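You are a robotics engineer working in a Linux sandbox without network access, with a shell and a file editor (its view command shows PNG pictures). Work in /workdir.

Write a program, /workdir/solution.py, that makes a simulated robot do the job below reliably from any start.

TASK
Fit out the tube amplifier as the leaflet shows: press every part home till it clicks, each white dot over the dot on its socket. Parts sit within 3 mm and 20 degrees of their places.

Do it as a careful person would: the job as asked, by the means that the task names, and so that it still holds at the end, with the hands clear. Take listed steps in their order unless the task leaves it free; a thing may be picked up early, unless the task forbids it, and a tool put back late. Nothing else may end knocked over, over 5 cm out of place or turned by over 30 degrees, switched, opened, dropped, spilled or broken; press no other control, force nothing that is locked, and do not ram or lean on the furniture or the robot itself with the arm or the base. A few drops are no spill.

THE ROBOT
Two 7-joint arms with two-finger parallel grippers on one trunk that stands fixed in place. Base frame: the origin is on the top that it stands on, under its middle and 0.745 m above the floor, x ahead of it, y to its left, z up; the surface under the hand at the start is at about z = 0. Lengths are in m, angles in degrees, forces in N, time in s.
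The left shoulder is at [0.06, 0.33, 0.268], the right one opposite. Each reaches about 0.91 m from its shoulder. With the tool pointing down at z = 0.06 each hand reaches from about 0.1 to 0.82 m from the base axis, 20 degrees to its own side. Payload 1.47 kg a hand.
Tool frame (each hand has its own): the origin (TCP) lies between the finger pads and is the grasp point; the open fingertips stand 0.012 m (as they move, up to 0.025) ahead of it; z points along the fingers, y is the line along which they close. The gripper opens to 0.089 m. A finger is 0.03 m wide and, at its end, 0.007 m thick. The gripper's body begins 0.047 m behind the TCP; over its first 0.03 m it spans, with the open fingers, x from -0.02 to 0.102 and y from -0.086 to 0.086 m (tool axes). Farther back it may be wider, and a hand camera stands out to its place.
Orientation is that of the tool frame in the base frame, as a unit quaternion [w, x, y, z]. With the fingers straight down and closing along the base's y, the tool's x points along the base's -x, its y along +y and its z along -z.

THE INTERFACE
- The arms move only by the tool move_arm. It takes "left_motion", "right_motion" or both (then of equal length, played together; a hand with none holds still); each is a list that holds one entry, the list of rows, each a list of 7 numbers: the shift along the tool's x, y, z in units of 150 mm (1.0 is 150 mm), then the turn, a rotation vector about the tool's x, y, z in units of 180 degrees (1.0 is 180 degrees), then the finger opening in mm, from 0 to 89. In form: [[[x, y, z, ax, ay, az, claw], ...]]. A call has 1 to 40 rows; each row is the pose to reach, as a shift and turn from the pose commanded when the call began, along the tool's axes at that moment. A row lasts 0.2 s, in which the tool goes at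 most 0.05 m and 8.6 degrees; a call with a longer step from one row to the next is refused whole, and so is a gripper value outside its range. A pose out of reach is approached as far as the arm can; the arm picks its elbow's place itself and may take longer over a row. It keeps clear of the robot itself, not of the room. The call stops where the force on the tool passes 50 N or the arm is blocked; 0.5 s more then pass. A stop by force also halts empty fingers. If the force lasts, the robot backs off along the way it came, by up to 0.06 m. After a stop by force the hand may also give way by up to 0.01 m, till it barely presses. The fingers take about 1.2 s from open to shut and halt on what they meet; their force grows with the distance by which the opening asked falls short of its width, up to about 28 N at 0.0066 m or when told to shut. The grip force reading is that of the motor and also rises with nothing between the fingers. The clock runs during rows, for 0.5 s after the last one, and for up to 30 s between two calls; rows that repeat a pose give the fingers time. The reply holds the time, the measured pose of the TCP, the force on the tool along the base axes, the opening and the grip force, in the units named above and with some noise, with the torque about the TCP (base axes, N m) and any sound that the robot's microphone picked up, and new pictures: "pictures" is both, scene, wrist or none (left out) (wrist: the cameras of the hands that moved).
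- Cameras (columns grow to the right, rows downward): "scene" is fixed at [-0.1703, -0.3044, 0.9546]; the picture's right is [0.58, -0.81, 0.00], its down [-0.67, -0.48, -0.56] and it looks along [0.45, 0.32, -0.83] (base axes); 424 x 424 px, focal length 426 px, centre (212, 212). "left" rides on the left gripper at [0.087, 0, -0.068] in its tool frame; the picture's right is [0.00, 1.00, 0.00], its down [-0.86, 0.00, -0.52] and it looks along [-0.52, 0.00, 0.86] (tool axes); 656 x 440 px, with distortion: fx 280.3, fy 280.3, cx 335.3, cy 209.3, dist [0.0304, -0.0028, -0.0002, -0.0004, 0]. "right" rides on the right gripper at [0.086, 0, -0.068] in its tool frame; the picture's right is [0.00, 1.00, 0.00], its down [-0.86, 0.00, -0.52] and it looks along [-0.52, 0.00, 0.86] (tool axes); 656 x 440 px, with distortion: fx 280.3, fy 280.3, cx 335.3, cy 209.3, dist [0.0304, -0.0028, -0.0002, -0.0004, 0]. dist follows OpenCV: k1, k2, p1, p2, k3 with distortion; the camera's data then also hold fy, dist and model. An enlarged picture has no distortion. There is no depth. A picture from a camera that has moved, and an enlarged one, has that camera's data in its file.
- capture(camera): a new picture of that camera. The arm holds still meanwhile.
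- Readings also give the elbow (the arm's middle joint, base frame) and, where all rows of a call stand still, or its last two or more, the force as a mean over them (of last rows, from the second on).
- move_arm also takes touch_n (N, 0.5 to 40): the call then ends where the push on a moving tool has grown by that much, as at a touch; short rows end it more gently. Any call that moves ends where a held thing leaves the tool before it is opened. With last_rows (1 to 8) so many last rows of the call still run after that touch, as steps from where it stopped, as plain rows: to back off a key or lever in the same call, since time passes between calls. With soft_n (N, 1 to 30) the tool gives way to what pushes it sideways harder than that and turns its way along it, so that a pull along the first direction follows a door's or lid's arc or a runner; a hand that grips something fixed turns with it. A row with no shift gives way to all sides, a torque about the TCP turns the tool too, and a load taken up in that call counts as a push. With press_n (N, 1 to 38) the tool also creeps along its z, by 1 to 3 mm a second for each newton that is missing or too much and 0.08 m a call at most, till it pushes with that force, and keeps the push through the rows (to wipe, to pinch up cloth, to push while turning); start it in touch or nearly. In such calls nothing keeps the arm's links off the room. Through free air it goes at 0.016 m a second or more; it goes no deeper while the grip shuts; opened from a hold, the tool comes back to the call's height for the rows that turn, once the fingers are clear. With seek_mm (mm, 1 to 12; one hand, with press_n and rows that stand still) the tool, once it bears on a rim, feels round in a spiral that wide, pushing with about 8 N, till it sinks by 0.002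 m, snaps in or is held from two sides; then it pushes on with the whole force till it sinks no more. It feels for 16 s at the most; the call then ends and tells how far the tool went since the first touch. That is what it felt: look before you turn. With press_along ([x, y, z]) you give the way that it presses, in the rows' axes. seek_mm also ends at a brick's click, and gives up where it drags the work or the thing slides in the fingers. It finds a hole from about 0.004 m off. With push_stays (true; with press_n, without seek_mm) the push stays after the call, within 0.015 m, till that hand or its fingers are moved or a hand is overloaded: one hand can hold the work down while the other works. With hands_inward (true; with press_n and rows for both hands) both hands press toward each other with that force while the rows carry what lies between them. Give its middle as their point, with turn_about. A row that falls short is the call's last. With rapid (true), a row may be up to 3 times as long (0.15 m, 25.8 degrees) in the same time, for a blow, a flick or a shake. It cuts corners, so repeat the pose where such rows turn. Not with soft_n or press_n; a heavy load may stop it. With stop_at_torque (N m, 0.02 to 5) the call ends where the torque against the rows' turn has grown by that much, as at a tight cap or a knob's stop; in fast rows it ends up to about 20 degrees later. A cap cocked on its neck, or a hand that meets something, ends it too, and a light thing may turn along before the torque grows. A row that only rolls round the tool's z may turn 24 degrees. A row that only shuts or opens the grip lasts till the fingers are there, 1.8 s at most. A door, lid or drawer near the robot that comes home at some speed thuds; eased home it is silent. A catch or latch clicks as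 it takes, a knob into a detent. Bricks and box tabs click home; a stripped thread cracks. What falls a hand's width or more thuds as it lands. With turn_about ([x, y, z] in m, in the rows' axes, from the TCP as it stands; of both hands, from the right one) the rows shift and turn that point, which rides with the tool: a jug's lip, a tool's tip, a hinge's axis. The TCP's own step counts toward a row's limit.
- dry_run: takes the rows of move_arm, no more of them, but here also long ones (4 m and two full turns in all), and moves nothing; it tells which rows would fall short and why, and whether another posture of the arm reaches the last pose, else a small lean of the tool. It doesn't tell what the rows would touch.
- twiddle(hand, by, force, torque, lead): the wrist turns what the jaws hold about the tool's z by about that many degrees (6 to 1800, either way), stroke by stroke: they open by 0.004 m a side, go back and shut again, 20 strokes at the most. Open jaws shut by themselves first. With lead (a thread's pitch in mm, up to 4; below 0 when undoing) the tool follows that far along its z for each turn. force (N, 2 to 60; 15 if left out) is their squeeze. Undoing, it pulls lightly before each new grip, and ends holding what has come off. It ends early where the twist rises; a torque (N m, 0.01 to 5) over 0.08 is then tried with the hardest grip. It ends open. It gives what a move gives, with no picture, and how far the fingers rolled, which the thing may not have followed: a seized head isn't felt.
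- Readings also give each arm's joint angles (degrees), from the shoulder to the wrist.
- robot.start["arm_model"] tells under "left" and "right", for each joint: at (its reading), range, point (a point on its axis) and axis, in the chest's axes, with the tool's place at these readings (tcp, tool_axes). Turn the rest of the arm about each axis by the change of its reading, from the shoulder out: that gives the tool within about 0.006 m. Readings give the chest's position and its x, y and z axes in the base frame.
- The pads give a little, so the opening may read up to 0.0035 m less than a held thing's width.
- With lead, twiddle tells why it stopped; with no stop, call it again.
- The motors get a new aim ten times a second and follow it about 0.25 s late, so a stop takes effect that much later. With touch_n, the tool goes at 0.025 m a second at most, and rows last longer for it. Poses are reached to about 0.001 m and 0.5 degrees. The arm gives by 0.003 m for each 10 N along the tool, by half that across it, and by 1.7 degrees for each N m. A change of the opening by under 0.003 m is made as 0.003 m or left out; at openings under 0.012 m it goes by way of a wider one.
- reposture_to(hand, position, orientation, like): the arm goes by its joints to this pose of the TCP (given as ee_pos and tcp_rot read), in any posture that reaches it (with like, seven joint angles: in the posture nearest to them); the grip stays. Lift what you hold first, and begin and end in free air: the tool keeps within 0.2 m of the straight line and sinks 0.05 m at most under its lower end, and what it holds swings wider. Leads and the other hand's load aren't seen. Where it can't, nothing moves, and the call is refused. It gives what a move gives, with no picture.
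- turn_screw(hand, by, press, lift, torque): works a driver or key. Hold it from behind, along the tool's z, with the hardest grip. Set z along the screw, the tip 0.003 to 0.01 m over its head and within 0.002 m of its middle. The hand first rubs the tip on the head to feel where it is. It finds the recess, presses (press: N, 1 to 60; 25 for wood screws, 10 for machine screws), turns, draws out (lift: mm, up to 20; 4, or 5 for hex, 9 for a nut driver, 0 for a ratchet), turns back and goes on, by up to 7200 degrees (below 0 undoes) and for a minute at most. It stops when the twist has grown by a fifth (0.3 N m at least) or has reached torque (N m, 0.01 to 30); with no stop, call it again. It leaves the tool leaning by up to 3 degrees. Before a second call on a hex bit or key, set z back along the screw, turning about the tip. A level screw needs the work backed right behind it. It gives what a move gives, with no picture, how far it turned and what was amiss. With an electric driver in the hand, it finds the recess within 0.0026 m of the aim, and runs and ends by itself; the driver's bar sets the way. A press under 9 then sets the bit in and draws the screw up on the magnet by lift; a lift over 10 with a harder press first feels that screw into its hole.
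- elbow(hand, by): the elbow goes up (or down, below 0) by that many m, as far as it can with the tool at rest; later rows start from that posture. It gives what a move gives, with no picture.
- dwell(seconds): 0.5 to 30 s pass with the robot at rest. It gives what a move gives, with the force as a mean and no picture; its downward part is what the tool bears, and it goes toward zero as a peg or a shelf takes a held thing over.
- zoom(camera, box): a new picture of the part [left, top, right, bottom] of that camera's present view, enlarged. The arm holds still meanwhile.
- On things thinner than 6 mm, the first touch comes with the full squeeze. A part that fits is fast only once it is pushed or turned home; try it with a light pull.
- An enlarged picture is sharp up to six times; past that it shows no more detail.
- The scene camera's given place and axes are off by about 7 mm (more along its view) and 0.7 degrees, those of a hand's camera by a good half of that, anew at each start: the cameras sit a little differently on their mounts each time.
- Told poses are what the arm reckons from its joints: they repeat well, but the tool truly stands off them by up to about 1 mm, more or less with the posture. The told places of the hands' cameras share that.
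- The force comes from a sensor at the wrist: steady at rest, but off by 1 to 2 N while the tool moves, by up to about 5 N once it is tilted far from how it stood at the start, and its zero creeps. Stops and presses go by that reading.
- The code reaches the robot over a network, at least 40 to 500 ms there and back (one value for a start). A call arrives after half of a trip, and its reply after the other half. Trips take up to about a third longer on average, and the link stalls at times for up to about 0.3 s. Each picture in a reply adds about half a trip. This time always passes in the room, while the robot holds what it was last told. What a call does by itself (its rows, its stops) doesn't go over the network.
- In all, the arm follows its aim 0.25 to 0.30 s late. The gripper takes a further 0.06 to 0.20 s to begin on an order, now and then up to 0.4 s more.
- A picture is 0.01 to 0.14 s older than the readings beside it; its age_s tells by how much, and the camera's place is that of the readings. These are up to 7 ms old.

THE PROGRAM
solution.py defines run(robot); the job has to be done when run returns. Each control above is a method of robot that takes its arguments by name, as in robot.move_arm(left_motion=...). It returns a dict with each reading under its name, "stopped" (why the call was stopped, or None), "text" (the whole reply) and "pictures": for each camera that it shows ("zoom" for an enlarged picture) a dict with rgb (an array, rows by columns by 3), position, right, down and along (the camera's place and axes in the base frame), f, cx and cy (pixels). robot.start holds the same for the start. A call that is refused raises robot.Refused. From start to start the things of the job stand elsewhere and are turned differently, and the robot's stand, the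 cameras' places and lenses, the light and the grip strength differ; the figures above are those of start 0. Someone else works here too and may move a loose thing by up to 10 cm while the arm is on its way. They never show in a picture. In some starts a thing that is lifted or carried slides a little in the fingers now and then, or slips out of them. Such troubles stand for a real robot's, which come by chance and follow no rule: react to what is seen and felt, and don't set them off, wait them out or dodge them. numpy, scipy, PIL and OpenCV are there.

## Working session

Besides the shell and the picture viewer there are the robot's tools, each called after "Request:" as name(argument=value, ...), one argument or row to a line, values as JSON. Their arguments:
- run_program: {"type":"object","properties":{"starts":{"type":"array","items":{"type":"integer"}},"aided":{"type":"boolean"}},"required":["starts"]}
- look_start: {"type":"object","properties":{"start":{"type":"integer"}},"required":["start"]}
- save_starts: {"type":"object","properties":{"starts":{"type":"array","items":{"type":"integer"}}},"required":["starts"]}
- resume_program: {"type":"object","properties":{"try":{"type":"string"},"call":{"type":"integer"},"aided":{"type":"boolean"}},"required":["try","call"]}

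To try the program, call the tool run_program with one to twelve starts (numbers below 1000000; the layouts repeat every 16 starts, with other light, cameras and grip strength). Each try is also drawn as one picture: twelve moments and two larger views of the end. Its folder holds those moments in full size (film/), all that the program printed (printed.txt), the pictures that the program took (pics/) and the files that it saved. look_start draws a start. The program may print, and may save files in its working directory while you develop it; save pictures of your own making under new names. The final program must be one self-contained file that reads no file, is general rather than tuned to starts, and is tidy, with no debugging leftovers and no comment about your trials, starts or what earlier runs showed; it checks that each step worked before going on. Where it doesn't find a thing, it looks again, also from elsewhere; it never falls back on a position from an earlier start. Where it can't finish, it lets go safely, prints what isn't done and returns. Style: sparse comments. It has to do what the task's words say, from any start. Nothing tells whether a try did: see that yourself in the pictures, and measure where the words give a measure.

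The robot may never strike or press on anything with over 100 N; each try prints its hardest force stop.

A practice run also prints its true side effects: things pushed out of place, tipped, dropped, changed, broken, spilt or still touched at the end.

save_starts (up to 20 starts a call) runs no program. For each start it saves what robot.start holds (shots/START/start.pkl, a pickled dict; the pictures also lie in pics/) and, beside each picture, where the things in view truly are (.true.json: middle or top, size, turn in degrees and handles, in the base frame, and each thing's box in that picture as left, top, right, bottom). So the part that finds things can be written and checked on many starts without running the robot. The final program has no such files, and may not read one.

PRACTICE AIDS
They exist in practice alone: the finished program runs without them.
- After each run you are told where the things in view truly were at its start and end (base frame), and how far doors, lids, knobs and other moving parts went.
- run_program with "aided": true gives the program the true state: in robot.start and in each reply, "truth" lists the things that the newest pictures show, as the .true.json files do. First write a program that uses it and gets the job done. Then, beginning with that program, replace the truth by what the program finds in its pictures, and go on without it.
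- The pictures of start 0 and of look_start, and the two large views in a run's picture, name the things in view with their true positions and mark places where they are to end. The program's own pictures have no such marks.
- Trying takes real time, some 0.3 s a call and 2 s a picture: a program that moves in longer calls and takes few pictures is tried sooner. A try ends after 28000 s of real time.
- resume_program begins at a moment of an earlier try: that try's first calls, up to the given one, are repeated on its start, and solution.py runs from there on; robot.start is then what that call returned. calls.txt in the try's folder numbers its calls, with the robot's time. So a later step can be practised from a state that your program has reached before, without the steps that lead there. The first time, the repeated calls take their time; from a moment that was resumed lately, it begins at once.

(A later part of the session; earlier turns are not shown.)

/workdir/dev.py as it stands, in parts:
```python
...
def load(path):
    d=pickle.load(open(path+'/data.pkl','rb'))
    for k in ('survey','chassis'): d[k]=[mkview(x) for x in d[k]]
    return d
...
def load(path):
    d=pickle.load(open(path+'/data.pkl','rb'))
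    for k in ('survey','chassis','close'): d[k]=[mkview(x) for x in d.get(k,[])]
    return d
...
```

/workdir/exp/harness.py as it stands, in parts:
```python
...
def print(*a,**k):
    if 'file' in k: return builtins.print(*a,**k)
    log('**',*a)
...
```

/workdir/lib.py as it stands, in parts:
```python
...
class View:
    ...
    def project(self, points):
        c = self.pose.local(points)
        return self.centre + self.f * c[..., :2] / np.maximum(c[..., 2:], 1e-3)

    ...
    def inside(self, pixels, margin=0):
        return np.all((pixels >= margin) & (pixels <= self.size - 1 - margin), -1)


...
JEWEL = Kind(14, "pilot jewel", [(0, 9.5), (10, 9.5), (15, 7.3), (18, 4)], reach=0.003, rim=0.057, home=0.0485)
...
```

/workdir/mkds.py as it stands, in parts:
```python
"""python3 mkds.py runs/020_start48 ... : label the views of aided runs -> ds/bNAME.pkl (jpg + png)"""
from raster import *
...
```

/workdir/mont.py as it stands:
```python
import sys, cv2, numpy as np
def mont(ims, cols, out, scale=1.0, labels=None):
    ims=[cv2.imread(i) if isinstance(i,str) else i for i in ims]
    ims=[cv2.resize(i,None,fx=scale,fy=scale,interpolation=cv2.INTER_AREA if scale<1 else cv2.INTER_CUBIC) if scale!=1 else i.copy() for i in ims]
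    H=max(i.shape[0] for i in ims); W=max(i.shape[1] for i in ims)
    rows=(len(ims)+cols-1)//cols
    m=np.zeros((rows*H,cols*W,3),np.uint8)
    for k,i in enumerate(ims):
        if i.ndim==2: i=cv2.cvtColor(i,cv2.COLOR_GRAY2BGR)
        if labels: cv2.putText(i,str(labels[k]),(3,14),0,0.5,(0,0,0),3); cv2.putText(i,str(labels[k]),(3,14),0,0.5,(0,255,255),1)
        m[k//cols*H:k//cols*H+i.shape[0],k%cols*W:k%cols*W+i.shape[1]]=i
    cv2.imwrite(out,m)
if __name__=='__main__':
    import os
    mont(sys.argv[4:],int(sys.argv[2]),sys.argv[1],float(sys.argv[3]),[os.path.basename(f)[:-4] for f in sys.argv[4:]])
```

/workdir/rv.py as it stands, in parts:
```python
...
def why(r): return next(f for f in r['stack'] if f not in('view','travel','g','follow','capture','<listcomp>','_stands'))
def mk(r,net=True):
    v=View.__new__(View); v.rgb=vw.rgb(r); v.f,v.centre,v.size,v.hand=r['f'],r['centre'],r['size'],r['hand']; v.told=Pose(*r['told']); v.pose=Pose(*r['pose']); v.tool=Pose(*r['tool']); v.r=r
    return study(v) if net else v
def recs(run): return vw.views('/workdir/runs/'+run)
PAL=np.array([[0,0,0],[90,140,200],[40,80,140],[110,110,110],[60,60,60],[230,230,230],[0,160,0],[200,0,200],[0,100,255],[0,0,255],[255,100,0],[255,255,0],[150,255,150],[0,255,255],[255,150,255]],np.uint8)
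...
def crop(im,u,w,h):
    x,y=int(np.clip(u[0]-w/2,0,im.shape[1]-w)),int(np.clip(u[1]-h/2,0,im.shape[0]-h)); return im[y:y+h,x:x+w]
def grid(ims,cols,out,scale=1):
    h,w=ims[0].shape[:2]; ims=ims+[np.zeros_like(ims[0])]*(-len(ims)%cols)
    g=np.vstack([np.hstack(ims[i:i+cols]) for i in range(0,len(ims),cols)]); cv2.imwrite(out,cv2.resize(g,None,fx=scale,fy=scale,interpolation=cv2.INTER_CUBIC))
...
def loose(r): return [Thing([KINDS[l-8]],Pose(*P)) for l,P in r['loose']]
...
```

```bash
cd /workdir && export OMP_NUM_THREADS=1; cat > tmp/a.py <<'E'
import sys; sys.path.insert(0,'/workdir')
from rv import *
ims=[]
for name,runs,lim,step in (('jewel',('027_start67','020_start54','020_start48','027_start56','027_start55'),.32,1),('knob',('020_start54','020_start48'),.2,4)):
 k=0
 for run in runs:
  for r in recs(run):
    v=mk(r,False); best=None
    for t in r['truth']:
        if name in t['name']:
            c=np.array(t['centre']); u=v.project(c); d=np.linalg.norm(c-v.pose.p)
            if v.inside(u,30) and (best is None or d<best[0]): best=d,u,t
    if run=='027_start67' and name=='jewel' and why(r) in('look','take'):
        for t in loose(r):
            if t.kind is JEWEL and v.inside(v.project(t.middle),30): best=np.linalg.norm(t.middle-v.pose.p),v.project(t.middle),dict(tilt='?')
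    if best and best[0]<lim:
        k+=1
        if k%step or (run=='027_start67' and k>8): continue
        w=int(.045*280/best[0]); im=cv2.resize(crop(v.rgb[...,::-1],best[1],w,w),(144,144),interpolation=cv2.INTER_CUBIC).copy()
        cv2.putText(im,f"{r['n']} {why(r)[:4]} {best[2]['tilt']}",(2,12),0,.45,(0,255,0),1); ims.append(im)
print(len(ims)); grid(ims[:48],12,'tmp/o.png')
E
python3 tmp/a.py
```

```text
Traceback (most recent call last):
  File "/workdir/tmp/a.py", line 7, in <module>
    for r in recs(run):
             ~~~~^^^^^
  File "/workdir/rv.py", line 12, in recs
    def recs(run): return vw.views('/workdir/runs/'+run)
                          ~~~~~~~~^^^^^^^^^^^^^^^^^^^^^^
  File "/workdir/vw.py", line 3, in views
    f=open(d+'/views.pkl','rb'); V=[]
FileNotFoundError: [Errno 2] No such file or directory: '/workdir/runs/020_start54/views.pkl'
```

View /workdir/tmp/o.png

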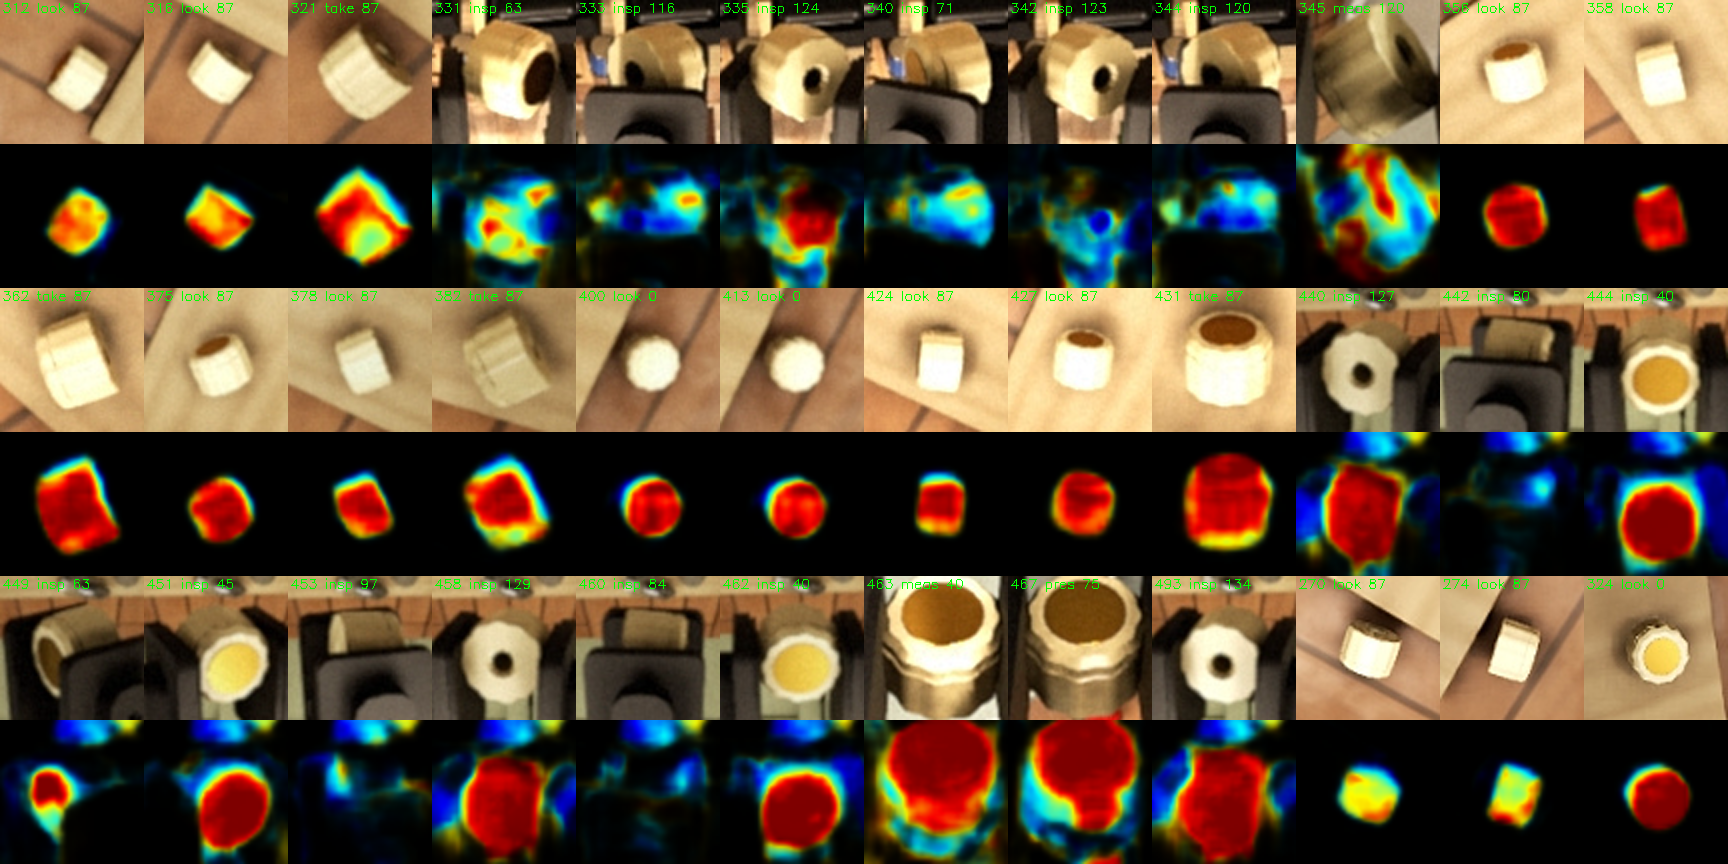

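```bash
cd /workdir && export OMP_NUM_THREADS=1; sed -n 70,110p raster.py; ls runs/020*/views.pkl runs/018*/views.pkl; cat > tmp/a.py <<'E'
import sys; sys.path.insert(0,'/workdir')
from rv import *
ims=[]
for lab,lim,step in ((14,1.05,1),(13,.7,5)):
  k=0
  for f in ('b020_start54','b020_start51'):
    for m in pickle.load(open(f'/workdir/ds/{f}.pkl','rb')):
        for e,vis in zip(m['ends'],m['vis']):
            if e[0]==lab and e[5]<lim and vis>100:
                k+=1
                if k%step or len(ims)>=(22 if lab==14 else 32): continue
                a=cv2.imdecode(m['jpg'],1)[...,::-1]; w=int(45/e[5]); im=cv2.resize(crop(a,(e[1:3]+e[3:5])/2,w,w),(144,144),interpolation=cv2.INTER_CUBIC).copy(); cv2.putText(im,m['why'][:6],(2,12),0,.45,(0,255,0),1); ims.append(im)
for r in recs('027_start67'):
    if r['n'] in (38,42,47,63,67,108,112):
        v=mk(r,False)
        for t in loose(r):
            if t.kind is JEWEL: w=int(.045*280/np.linalg.norm(t.middle-v.pose.p)); ims.append(cv2.resize(crop(v.rgb[...,::-1],v.project(t.middle),w,w),(144,144),interpolation=cv2.INTER_CUBIC))
print(len(ims)); grid(ims[:48],10,'tmp/o.png')
E
python3 tmp/a.py
```

```text
def shrink(v,k):
    w,h=(v.size*k).astype(int); v.rgb=cv2.resize(v.rgb[:int(h/k),:int(w/k)],(w,h),interpolation=cv2.INTER_AREA); v.centre=(v.centre+.5)*k-.5; v.f*=k; v.size=np.array([w,h])
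def store(name,items):
    os.makedirs('/workdir/ds',exist_ok=True); meta=[]; at=0
    with open(f'/workdir/ds/{name}.bin','wb') as f:
        for rgb,ids,ends,scale in items:
            f.write(rgb.tobytes()); f.write(ids.tobytes()); ids=ids[...,0]
            vis=np.bincount(ids.ravel(),minlength=256); so=np.argwhere(ids==SOCKET)[::40,::-1].astype(np.int16)
            meta.append(dict(at=at,shape=rgb.shape,ends=ends,vis=vis[16:16+len(ends)],scale=scale,sock=so)); at+=ids.size*5
    pickle.dump(meta,open(f'/workdir/ds/{name}.pkl','wb'))
import os
if __name__=='__main__':
    import sys
    for n in map(int,sys.argv[1:]):
        d=loadc(RUNS[n]); fx,parts=layout(n%16); items=[]; V=d['survey']+d['chassis']+d['close']
        for v,c in zip(V,pickle.load(open(RUNS[n]+'/cams.pkl','rb'))):
            own=Pose(*c)@v.pose.inverse()@v.tool; v.pose=Pose(*c)
            if v.f>700: shrink(v,.5)
            ids,ends=raster(v,fx+[(CHASSIS,d['C'])],parts,[(own,v.opening,True)])
            items.append((v.rgb,ids,ends,(v.pose.p[2]-.03)/v.f*1000))
        store(f'a{n}',items)
        if n==16: mont([paint(*items[i][:3]) for i in (0,1,2,8,10,12,16,17,30)],3,'tmp/m.png',.8)
runs/018_start0/views.pkl
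runs/018_start1/views.pkl
runs/020_start48/views.pkl
runs/020_start51/views.pkl
39
```

View /workdir/tmp/o.png

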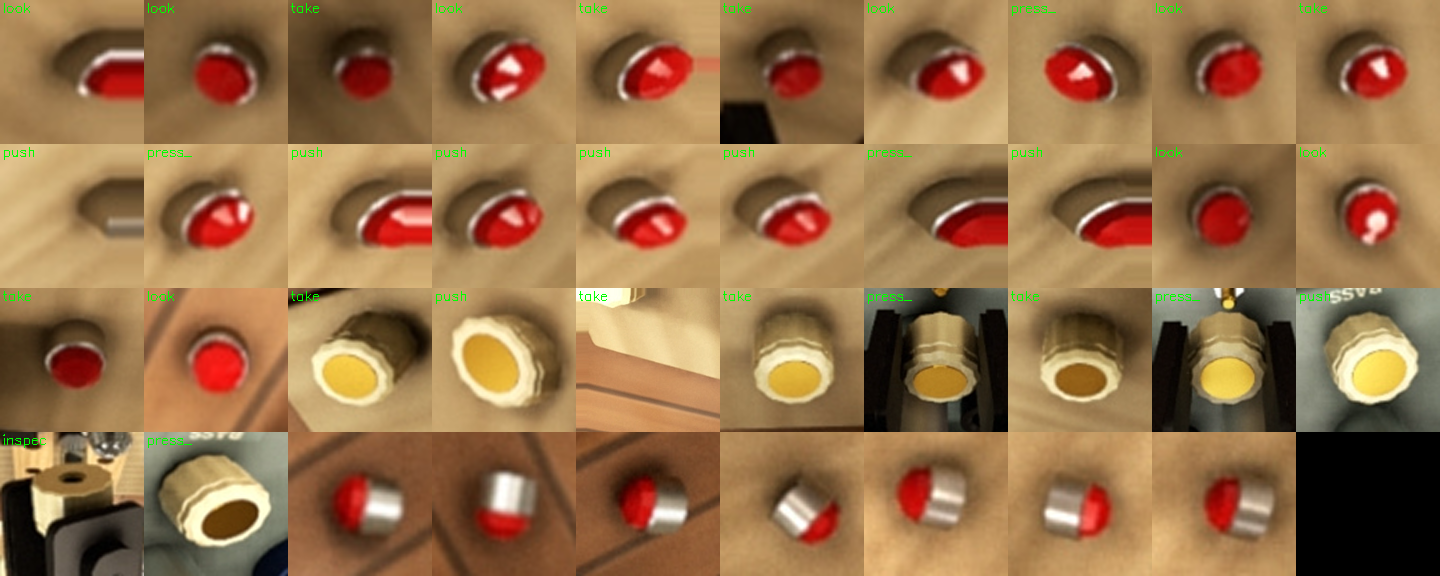

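```bash
cd /workdir && ls -la . src exp tmp ds | head -150
```

```text
.:
total 456
drwxr-xr-x 11 agent agent   4096 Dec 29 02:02 .
drwxr-xr-x 22 root  root    4096 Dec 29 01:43 ..
drwxr-xr-x  2 agent agent   4096 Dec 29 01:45 __pycache__
-rw-r--r--  1 agent agent    156 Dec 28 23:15 bg.py
-rw-r--r--  1 agent agent    300 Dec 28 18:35 build.py
-rw-r--r--  1 agent agent   2717 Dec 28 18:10 dev.py
drwxr-xr-x  2 agent agent   4096 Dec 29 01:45 ds
drwxr-xr-x  2 agent agent   4096 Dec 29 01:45 exp
-rw-r--r--  1 agent agent   2634 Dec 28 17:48 label0.py
-rw-r--r--  1 agent agent   1229 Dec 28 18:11 label1.py
-rwxr-xr-x  1 agent agent    145 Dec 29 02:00 lg.sh
-rw-r--r--  1 agent agent 164405 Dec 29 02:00 lib.py
-rw-r--r--  1 agent agent   6116 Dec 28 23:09 mkds.py
-rw-r--r--  1 agent agent    909 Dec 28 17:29 mont.py
-rw-r--r--  1 agent agent    577 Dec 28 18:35 pack.py
drwxr-xr-x  2 agent agent   4096 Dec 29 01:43 pics
-rw-r--r--  1 agent agent   5368 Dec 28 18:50 raster.py
-rw-r--r--  1 agent agent   3726 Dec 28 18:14 refine.py
drwxr-xr-x 61 agent agent   4096 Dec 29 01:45 runs
-rw-r--r--  1 agent agent   2363 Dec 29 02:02 rv.py
drwxr-xr-x 41 agent agent   4096 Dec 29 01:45 shots
-rw-r--r--  1 agent agent 171835 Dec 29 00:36 solution.py
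drwxr-xr-x  2 agent agent   4096 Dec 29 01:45 src
drwxr-xr-x  3 agent agent   4096 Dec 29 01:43 start0
drwxr-xr-x  3 agent agent   4096 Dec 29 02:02 tmp
-rw-r--r--  1 agent agent  10474 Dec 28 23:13 train.py
-rw-r--r--  1 agent agent    215 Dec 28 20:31 vw.py

ds:
total 605488
drwxr-xr-x  2 agent agent     4096 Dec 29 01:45 .
drwxr-xr-x 11 agent agent     4096 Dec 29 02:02 ..
-rw-r--r--  1 agent agent 30385920 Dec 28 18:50 a0.bin
-rw-r--r--  1 agent agent    38913 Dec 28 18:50 a0.pkl
-rw-r--r--  1 agent agent 30385920 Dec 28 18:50 a1.bin
-rw-r--r--  1 agent agent    40085 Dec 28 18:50 a1.pkl
-rw-r--r--  1 agent agent 30385920 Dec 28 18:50 a10.bin
-rw-r--r--  1 agent agent    38983 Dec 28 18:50 a10.pkl
-rw-r--r--  1 agent agent 30385920 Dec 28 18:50 a11.bin
-rw-r--r--  1 agent agent    38198 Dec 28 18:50 a11.pkl
-rw-r--r--  1 agent agent 30385920 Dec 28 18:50 a12.bin
-rw-r--r--  1 agent agent    39707 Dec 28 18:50 a12.pkl
-rw-r--r--  1 agent agent 30385920 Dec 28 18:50 a13.bin
-rw-r--r--  1 agent agent    40266 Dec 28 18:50 a13.pkl
-rw-r--r--  1 agent agent 30385920 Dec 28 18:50 a14.bin
-rw-r--r--  1 agent agent    37849 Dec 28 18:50 a14.pkl
-rw-r--r--  1 agent agent 30385920 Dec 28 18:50 a15.bin
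-rw-r--r--  1 agent agent    40080 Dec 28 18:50 a15.pkl
-rw-r--r--  1 agent agent    62299 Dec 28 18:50 a16.pkl
-rw-r--r--  1 agent agent    63154 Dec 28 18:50 a17.pkl
-rw-r--r--  1 agent agent    65848 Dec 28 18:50 a18.pkl
-rw-r--r--  1 agent agent    62710 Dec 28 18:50 a19.pkl
-rw-r--r--  1 agent agent 30385920 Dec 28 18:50 a2.bin
-rw-r--r--  1 agent agent    39926 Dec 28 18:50 a2.pkl
-rw-r--r--  1 agent agent    62126 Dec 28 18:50 a20.pkl
-rw-r--r--  1 agent agent    72003 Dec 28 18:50 a21.pkl
-rw-r--r--  1 agent agent    58181 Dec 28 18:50 a22.pkl
-rw-r--r--  1 agent agent    64988 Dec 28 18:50 a23.pkl
-rw-r--r--  1 agent agent    54205 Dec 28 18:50 a24.pkl
-rw-r--r--  1 agent agent    62172 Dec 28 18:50 a25.pkl
-rw-r--r--  1 agent agent    59068 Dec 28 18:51 a26.pkl
-rw-r--r--  1 agent agent    61897 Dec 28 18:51 a27.pkl
-rw-r--r--  1 agent agent    71297 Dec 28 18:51 a28.pkl
-rw-r--r--  1 agent agent    66400 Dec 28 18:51 a29.pkl
-rw-r--r--  1 agent agent 30385920 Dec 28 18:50 a3.bin
-rw-r--r--  1 agent agent    38890 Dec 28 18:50 a3.pkl
-rw-r--r--  1 agent agent    62711 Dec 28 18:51 a30.pkl
-rw-r--r--  1 agent agent    56404 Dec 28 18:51 a31.pkl
-rw-r--r--  1 agent agent 30385920 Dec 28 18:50 a4.bin
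-rw-r--r--  1 agent agent    39160 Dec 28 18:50 a4.pkl
-rw-r--r--  1 agent agent 30385920 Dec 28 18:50 a5.bin
-rw-r--r--  1 agent agent    40040 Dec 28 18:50 a5.pkl
-rw-r--r--  1 agent agent 30385920 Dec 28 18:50 a6.bin
-rw-r--r--  1 agent agent    40148 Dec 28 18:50 a6.pkl
-rw-r--r--  1 agent agent 30385920 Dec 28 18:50 a7.bin
-rw-r--r--  1 agent agent    39307 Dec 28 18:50 a7.pkl
-rw-r--r--  1 agent agent 30385920 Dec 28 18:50 a8.bin
-rw-r--r--  1 agent agent    37175 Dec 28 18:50 a8.pkl
-rw-r--r--  1 agent agent 30385920 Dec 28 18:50 a9.bin
-rw-r--r--  1 agent agent    40364 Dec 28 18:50 a9.pkl
-rw-r--r--  1 agent agent 20654445 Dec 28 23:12 b018_start0.pkl
-rw-r--r--  1 agent agent  6222178 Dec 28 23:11 b018_start1.pkl
-rw-r--r--  1 agent agent 30745379 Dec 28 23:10 b020_start48.pkl
-rw-r--r--  1 agent agent 35835535 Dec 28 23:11 b020_start51.pkl
-rw-r--r--  1 agent agent 38628604 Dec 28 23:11 b020_start54.pkl

exp:
total 80
drwxr-xr-x  2 agent agent 4096 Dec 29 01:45 .
drwxr-xr-x 11 agent agent 4096 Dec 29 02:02 ..
-rw-r--r--  1 agent agent 1973 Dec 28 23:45 c1.py
-rw-r--r--  1 agent agent 1680 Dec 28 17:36 collect.py
-rw-r--r--  1 agent agent 2734 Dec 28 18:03 collect2.py
-rw-r--r--  1 agent agent 1503 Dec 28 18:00 common.py
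-rw-r--r--  1 agent agent 1577 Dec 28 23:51 d1.py
-rw-r--r--  1 agent agent 7235 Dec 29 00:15 harness.py
-rw-r--r--  1 agent agent 3834 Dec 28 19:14 m1.py
-rw-r--r--  1 agent agent 6060 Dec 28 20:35 m2.py
-rw-r--r--  1 agent agent 1382 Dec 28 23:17 res.py
-rw-r--r--  1 agent agent 2278 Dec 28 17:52 t1.py
-rw-r--r--  1 agent agent  604 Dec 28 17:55 t2.py
-rw-r--r--  1 agent agent  548 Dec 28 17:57 t3.py
-rw-r--r--  1 agent agent  304 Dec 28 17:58 t4.py
-rw-r--r--  1 agent agent  857 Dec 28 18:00 t5.py
-rw-r--r--  1 agent agent 1062 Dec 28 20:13 t6.py
-rw-r--r--  1 agent agent   60 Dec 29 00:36 x.py

src:
total 100
drwxr-xr-x  2 agent agent  4096 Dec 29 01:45 .
drwxr-xr-x 11 agent agent  4096 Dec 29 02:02 ..
-rw-r--r--  1 agent agent  2939 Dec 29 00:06 a_base.py
-rw-r--r--  1 agent agent 11111 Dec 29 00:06 b_arm.py
-rw-r--r--  1 agent agent  8822 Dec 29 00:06 c_shapes.py
-rw-r--r--  1 agent agent 17918 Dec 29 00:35 d_sight.py
-rw-r--r--  1 agent agent  9225 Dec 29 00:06 e_grips.py
-rw-r--r--  1 agent agent  3996 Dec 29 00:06 f_bench.py
-rw-r--r--  1 agent agent 25266 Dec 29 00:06 g_job.py

tmp:
total 209688
drwxr-xr-x  3 agent agent     4096 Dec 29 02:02 .
drwxr-xr-x 11 agent agent     4096 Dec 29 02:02 ..
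-rw-r--r--  1 agent agent     2372 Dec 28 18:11 T0.pkl
-rw-r--r--  1 agent agent     2372 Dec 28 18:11 T1.pkl
-rw-r--r--  1 agent agent     2955 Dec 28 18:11 T10.pkl
-rw-r--r--  1 agent agent     2207 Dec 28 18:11 T11.pkl
-rw-r--r--  1 agent agent     2120 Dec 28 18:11 T12.pkl
-rw-r--r--  1 agent agent     2120 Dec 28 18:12 T13.pkl
-rw-r--r--  1 agent agent     2120 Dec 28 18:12 T14.pkl
-rw-r--r--  1 agent agent     2120 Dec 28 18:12 T15.pkl
-rw-r--r--  1 agent agent     2207 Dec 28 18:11 T2.pkl
-rw-r--r--  1 agent agent     2309 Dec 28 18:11 T3.pkl
-rw-r--r--  1 agent agent     2394 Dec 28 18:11 T4.pkl
-rw-r--r--  1 agent agent     2120 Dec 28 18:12 T5.pkl
-rw-r--r--  1 agent agent     2372 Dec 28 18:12 T6.pkl
-rw-r--r--  1 agent agent     2586 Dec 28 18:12 T7.pkl
-rw-r--r--  1 agent agent     2824 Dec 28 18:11 T8.pkl
-rw-r--r--  1 agent agent     2271 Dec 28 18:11 T9.pkl
-rw-r--r--  1 agent agent     1008 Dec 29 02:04 a.py
-rw-r--r--  1 agent agent      760 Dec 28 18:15 a.txt
-rw-r--r--  1 agent agent      591 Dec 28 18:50 acts.py
-rw-r--r--  1 agent agent     1142 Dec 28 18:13 add.py
-rw-r--r--  1 agent agent      766 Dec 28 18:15 b.txt
-rw-r--r--  1 agent agent     3099 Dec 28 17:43 ba.py
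-rw-r--r--  1 agent agent     2867 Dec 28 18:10 ba2.py
-rw-r--r--  1 agent agent     5814 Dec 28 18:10 calib.pkl
```

```bash
cd /workdir && wc -l src/*.py && cat src/a_base.py src/b_arm.py
```

```text
  117 src/a_base.py
  238 src/b_arm.py
  165 src/c_shapes.py
  362 src/d_sight.py
  193 src/e_grips.py
   89 src/f_bench.py
  478 src/g_job.py
 1642 total
"""Fit out the tube amplifier: find the parts, stand them up between the two hands, press them home."""
import base64
import contextlib
import copy
import functools
import itertools
import lzma
import re
from dataclasses import dataclass, field, replace

import cv2
import numpy as np
from scipy.linalg import block_diag
from scipy.spatial import ConvexHull
from scipy.spatial.transform import Rotation

X, Y, Z = np.eye(3)
DOWN = np.diag([-1.0, 1.0, -1.0])
OPEN = 0.089


class Setback(Exception):
    """A step did not work out; the caller looks again and retries."""


class Moved(Setback):
    """Things are no longer where they were seen; the whole table has to be looked over."""


def unit(v):
    v = np.asarray(v, float)
    return v / max(np.linalg.norm(v), 1e-12)


def cross(a, b):
    return np.array([a[1] * b[2] - a[2] * b[1], a[2] * b[0] - a[0] * b[2], a[0] * b[1] - a[1] * b[0]])


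def rodrigues(w):
    return cv2.Rodrigues(np.asarray(w, float))[0]


def rotvec(R):
    return Rotation.from_matrix(R).as_rotvec()


def turn(axis, degrees):
    return rodrigues(unit(axis) * np.radians(degrees))


def wrap(degrees):
    return (degrees + 180.0) % 360.0 - 180.0


def heading(v):
    return float(np.degrees(np.arctan2(v[1], v[0])))


def level(degrees):
    return np.array([np.cos(np.radians(degrees)), np.sin(np.radians(degrees)), 0.0])


def angle(a, b):
    return float(np.degrees(np.arccos(np.clip(unit(a) @ unit(b), -1, 1))))


def swing(a, b):
    """Rotation vector of the shortest turn from direction a to direction b."""
    return unit(cross(a, b)) * np.radians(angle(a, b))


def frame(z, x):
    z = unit(z)
    x = unit(x - (x @ z) * z)
    return np.column_stack([x, cross(z, x), z])


def pointing_down(camera_side):
    return frame(-Z, level(camera_side))


@dataclass
class Pose:
    p: np.ndarray = field(default_factory=lambda: np.zeros(3))
    R: np.ndarray = field(default_factory=lambda: np.eye(3))

    def __matmul__(self, other):
        return Pose(self.p + self.R @ other.p, self.R @ other.R)

    def inverse(self):
        return Pose(-self.R.T @ self.p, self.R.T)

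    def apply(self, points):
        return np.asarray(points) @ self.R.T + self.p

    def local(self, points):
        return (np.asarray(points) - self.p) @ self.R

    def shifted(self, by):
        return Pose(self.p + by, self.R)

    def advanced(self, by):
        return self.shifted(by * self.axis)

    def rolled(self, degrees):
        return Pose(self.p, self.R @ turn(Z, degrees))

    def gap(self, other):
        return np.linalg.norm(self.p - other.p), np.degrees(np.linalg.norm(rotvec(self.R.T @ other.R)))

    def kinship(self, poses, distance, degrees):
        """About how many of the poses are much like this one."""
        return sum(np.exp(-(off / distance) ** 2 - (turned / degrees) ** 2) for off, turned in map(self.gap, poses))

    @property
    def axis(self):
        return self.R[:, 2]


# ---------------------------------------------------------------- arms

class Chain:
    """Kinematics of one arm."""

    def __init__(self, model, chest):
        self.chest = chest
        self.at = np.radians(model["at"])
        self.low, self.high = np.radians(model["range"]).T
        self.points = np.array(model["point"])
        self.axes = np.array([unit(a) for a in model["axis"]])
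        self.tool = Pose(np.array(model["tcp"]), np.array(model["tool_axes"]).T)
        self.shoulder = chest.apply(self.points[0])

    def forward(self, q):
        R, p = self.chest.R, self.chest.p
        points, axes = np.empty((7, 3)), np.empty((7, 3))
        for i in range(7):
            points[i], axes[i] = R @ self.points[i] + p, R @ self.axes[i]
            R = R @ rodrigues(self.axes[i] * (q[i] - self.at[i]))
            p = points[i] - R @ self.points[i]
        return Pose(p, R) @ self.tool, points, axes

    def converge(self, q, goal, locked=None):
        """The joint angles near q that put the tool at the goal, or None."""
        for _ in range(25):
            tool, points, axes = self.forward(q)
            error = np.r_[goal.p - tool.p, 0.25 * cv2.Rodrigues(goal.R @ tool.R.T)[0].ravel()]
            if np.abs(error).max() < 0.001:
                return q
            J = np.vstack([np.cross(axes, tool.p - points).T, 0.25 * axes.T]) * (np.arange(7) != locked)
            move = J.T @ np.linalg.solve(J @ J.T + 1e-4 * np.eye(6), error)
            q = q + move * min(1.0, 0.4 / max(np.abs(move).max(), 1e-9))
        return None

    def solve(self, goal):
        """The posture that has the elbow on top, or as near that as the wrist's range allows."""
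        q = np.radians([heading(goal.p - 0.25 * goal.axis - self.shoulder) * self.axes[0, 2], -10, 0, 100, 0, 90, 0])
        tool, _, axes = self.forward(q)
        q[6] = np.radians(heading(tool.R.T @ goal.R[:, 0])) * (axes[6] @ tool.axis)
        q = self.converge(q, goal, locked=2)
        if q is None:
            return None
        wrist = wrap(np.degrees(q[6]))
        q[6] = np.radians(np.clip(wrist, -168, 168))
        return q if abs(wrist) <= 168 else self.converge(q, goal, locked=6)

    def follow(self, q, poses):
        """The posture at the end of a short path that starts from q."""
        for pose in poses:
            q = None if q is None else self.converge(q, pose)
        return q

    def strain(self, q):
        """Grows as a joint nears its end, the elbow straightens or it swings aside."""
        if q is None:
            return np.inf
        room = np.degrees(np.minimum(q - self.low, self.high - q))
        room[3] = min(room[3] * 2, np.degrees(q[3]) - 20)
        return float(np.sum(np.clip(1 - room / 20, 0, None) ** 2) + q[2] ** 2) if room.min() > 2 else np.inf


def between(a, b, stride=0.04, twist=8.0):
    """Evenly spaced poses that lead from a to b."""
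    step = rotvec(a.R.T @ b.R)
    count = int(np.ceil(max(np.linalg.norm(b.p - a.p) / stride, np.degrees(np.linalg.norm(step)) / twist, 1)))
    return [Pose(a.p + t * (b.p - a.p), a.R @ rodrigues(t * step)) for t in np.arange(1, count + 1) / count]


class View:
    """An undistorted picture with its camera."""

    def __init__(self, picture, hand=None, tool=None):
        self.hand, self.tool = hand, tool
        self.rgb = np.ascontiguousarray(picture["rgb"][:, :, :3])
        self.f = float(picture["f"])
        self.centre = np.array([picture["cx"], picture["cy"]], float) - 0.5
        if "dist" in picture:
            K = np.array([[self.f, 0, self.centre[0]], [0, picture.get("fy", self.f), self.centre[1]], [0, 0, 1]])
            plain = K.copy()
            plain[1, 1] = self.f
            maps = cv2.initUndistortRectifyMap(K, np.asarray(picture["dist"], float), None, plain,
                                               self.rgb.shape[1::-1], cv2.CV_32FC1)
            self.rgb = cv2.remap(self.rgb, *maps, cv2.INTER_CUBIC, borderMode=cv2.BORDER_REPLICATE)
        self.told = Pose(np.array(picture["position"], float),
                         frame(np.array(picture["along"]), np.array(picture["right"])))
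        self.pose = self.told
        self.size = np.array(self.rgb.shape[1::-1])

    def project(self, points):
        c = self.pose.local(points)
        return self.centre + self.f * c[..., :2] / np.maximum(c[..., 2:], 1e-3)

    def rays(self, pixels):
        d = (np.asarray(pixels, float) - self.centre) / self.f
        return np.concatenate([d, np.ones(d.shape[:-1] + (1,))], -1) @ self.pose.R.T

    def within(self, frame_):
        """The same picture with its camera given in another frame."""
        view = copy.copy(self)
        view.pose = frame_.inverse() @ self.pose
        return view

    def inside(self, pixels, margin=0):
        return np.all((pixels >= margin) & (pixels <= self.size - 1 - margin), -1)


class Hand:
    """One arm with its gripper and camera."""

    def __init__(self, robot, name):
        start = robot.start
        self.robot, self.name = robot, name
        self.side = 1 if name == "left" else -1
        self.chain = Chain(start["arm_model"][name],
                           Pose(np.array(start["chest position"]), np.array(start["chest axes"]).T))
        self.asked, self.snapped, self.balked = OPEN, False, []
        self.read(start)
        self.aim = self.tool
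        self.mount = self.tool.inverse() @ View(start["pictures"][name]).told
        self.trim = Pose()
        self.held = self.grip = self.sight = None

    def read(self, reply):
        w, x, y, z = reply[self.name + "_tcp_rot"]
        self.tool = Pose(np.array(reply[self.name + "_ee_pos"], float), Rotation.from_quat([x, y, z, w]).as_matrix())
        self.q = np.radians(reply[self.name + "_joint angles"])
        self.force = np.array(reply[self.name + "_contact_force"], float)
        self.width = float(reply[self.name + "_grip_width"])
        self.listen(reply)

    def listen(self, reply):
        for sound in re.findall("snap|click|pop", " ".join(re.findall("heard:.*", reply["text"]))):
            self.snapped = sound != "pop"

    def arrive(self, reply, goal):
        """Take in the reply to a move and tell whether the goal was reached."""
        self.read(reply)
        (off, turned), load = self.tool.gap(goal), np.linalg.norm(self.force)
        arrived = not reply["stopped"] and off < 0.012 + 0.001 * load and turned < 3 + 0.1 * load
        self.aim = goal if arrived else self.tool
        if self.held and ("left the tool" in str(reply["stopped"]) or abs(self.width - self.grip.width) > 0.002):
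            self.check_hold()
        return arrived

    def check_hold(self):
        held, self.held = self.held, None
        self.jaws(0)
        if self.width < 0.004:
            raise Moved(f"the {held.kind.name} slipped out of the fingers")
        self.held, self.grip.width = held, self.width

    def move(self, goal, opening=None, stride=0.03, **options):
        """One straight move; tells whether it got to the goal."""
        poses = between(self.aim, goal, max(stride, self.aim.gap(goal)[0] / 38))
        steps = [self.aim.inverse() @ pose for pose in poses + [goal] * (len(poses) > 1)]
        self.asked = self.asked if opening is None else float(np.clip(opening, 0, OPEN))
        rows = [[*map(float, step.p / 0.15), *map(float, rotvec(step.R) / np.pi), 1000 * self.asked] for step in steps]
        return self.arrive(self.robot.move_arm(**{self.name + "_motion": [rows]}, **options), goal)

    def go(self, goal, opening=None):
        if not self.move(goal, opening) or self.tool.gap(goal)[0] > 0.004:
            self.aim = self.tool
            raise Setback(f"the {self.name} hand stopped short")

    def feel(self, goal, force, stride=0.002):
        """Move straight to the goal or till the push grows by force; tells whether something was met."""
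        return not self.move(goal, stride=stride, touch_n=force)

    def bear(self, goal):
        """Creep down to the goal or till a snap, and give the push after each step.

        The arm yields sideways under load, so each step also steers it back over the goal."""
        rest, lead, push = self.force[2], np.zeros(3), 0.0
        for _ in range(40):
            miss = (goal.p - self.tool.p) * [1, 1, 0]
            lead += 0.3 * miss * (push > 3)
            righted = rodrigues(0.7 * rotvec(goal.R @ self.tool.R.T)) @ self.aim.R
            moved = self.move(Pose(self.aim.p + 0.6 * miss + lead - Z * 0.002, righted))
            push = self.force[2] - rest
            yield push
            if self.snapped or not moved or self.tool.p[2] < goal.p[2]:
                return

    def jaws(self, opening):
        self.move(self.aim, opening)

    def let_go(self, play, away):
        self.held = None
        self.jaws(self.width + play)
        self.move(self.aim.shifted(away), stride=0.015)

    def swing_to(self, goal, posture):
        """Go by the joints; tells whether the robot accepted the way."""
        x, y, z, w = Rotation.from_matrix(goal.R).as_quat().tolist()
        try:
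            reply = self.robot.reposture_to(hand=self.name, position=goal.p.tolist(), orientation=[w, x, y, z],
                                            like=np.degrees(posture).tolist())
        except self.robot.Refused:
            return False
        if not self.arrive(reply, goal):
            raise Setback(f"the {self.name} hand stopped on its way")
        return True

    def roll_to(self, wrist):
        """Turn the last joint alone to that angle."""
        posture = np.r_[self.q[:6], np.radians(wrist)]
        tool, _, axes = self.chain.forward(self.q)
        if not self.swing_to(self.aim.rolled((wrist - np.degrees(self.q[6])) * (axes[6] @ tool.axis)), posture):
            raise Setback(f"the {self.name} hand cannot roll here")

    def effort(self, *poses):
        """The cost of going to the first pose and on through the others."""
        q = self.chain.solve(poses[0])
        if q is None:
            return np.inf
        return (max(self.chain.strain(self.chain.follow(q, [pose])) for pose in poses) + np.abs(q - self.q).max() / 8
                + 3 * max(pose.kinship(self.balked, 0.05, 15) for pose in poses))

    def stretch(self, point):
        """The cost of working at that point from above; 6 where the hand cannot."""
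        way = (point - self.chain.shoulder)[:2]
        strain = self.chain.strain(self.chain.solve(Pose(point, pointing_down(heading(way)))))
        return min(6.0, strain + 2 * max(0, np.linalg.norm(way) - 0.45))

    def camera_at(self, eye, target, side):
        """Tool pose that puts the camera at eye, on the given side of the tool, with target clear of the fingers."""
        sight = frame(target - eye, cross(Z, -level(side)))
        return Pose(np.asarray(eye, float), sight @ turn(X, -12)) @ self.mount.inverse()

    def capture(self):
        reply = self.robot.capture(camera=self.name)
        self.listen(reply)
        view = View(reply["pictures"][self.name], self.name, self.tool)
        view.pose = view.told @ self.trim
        return study(view)
```

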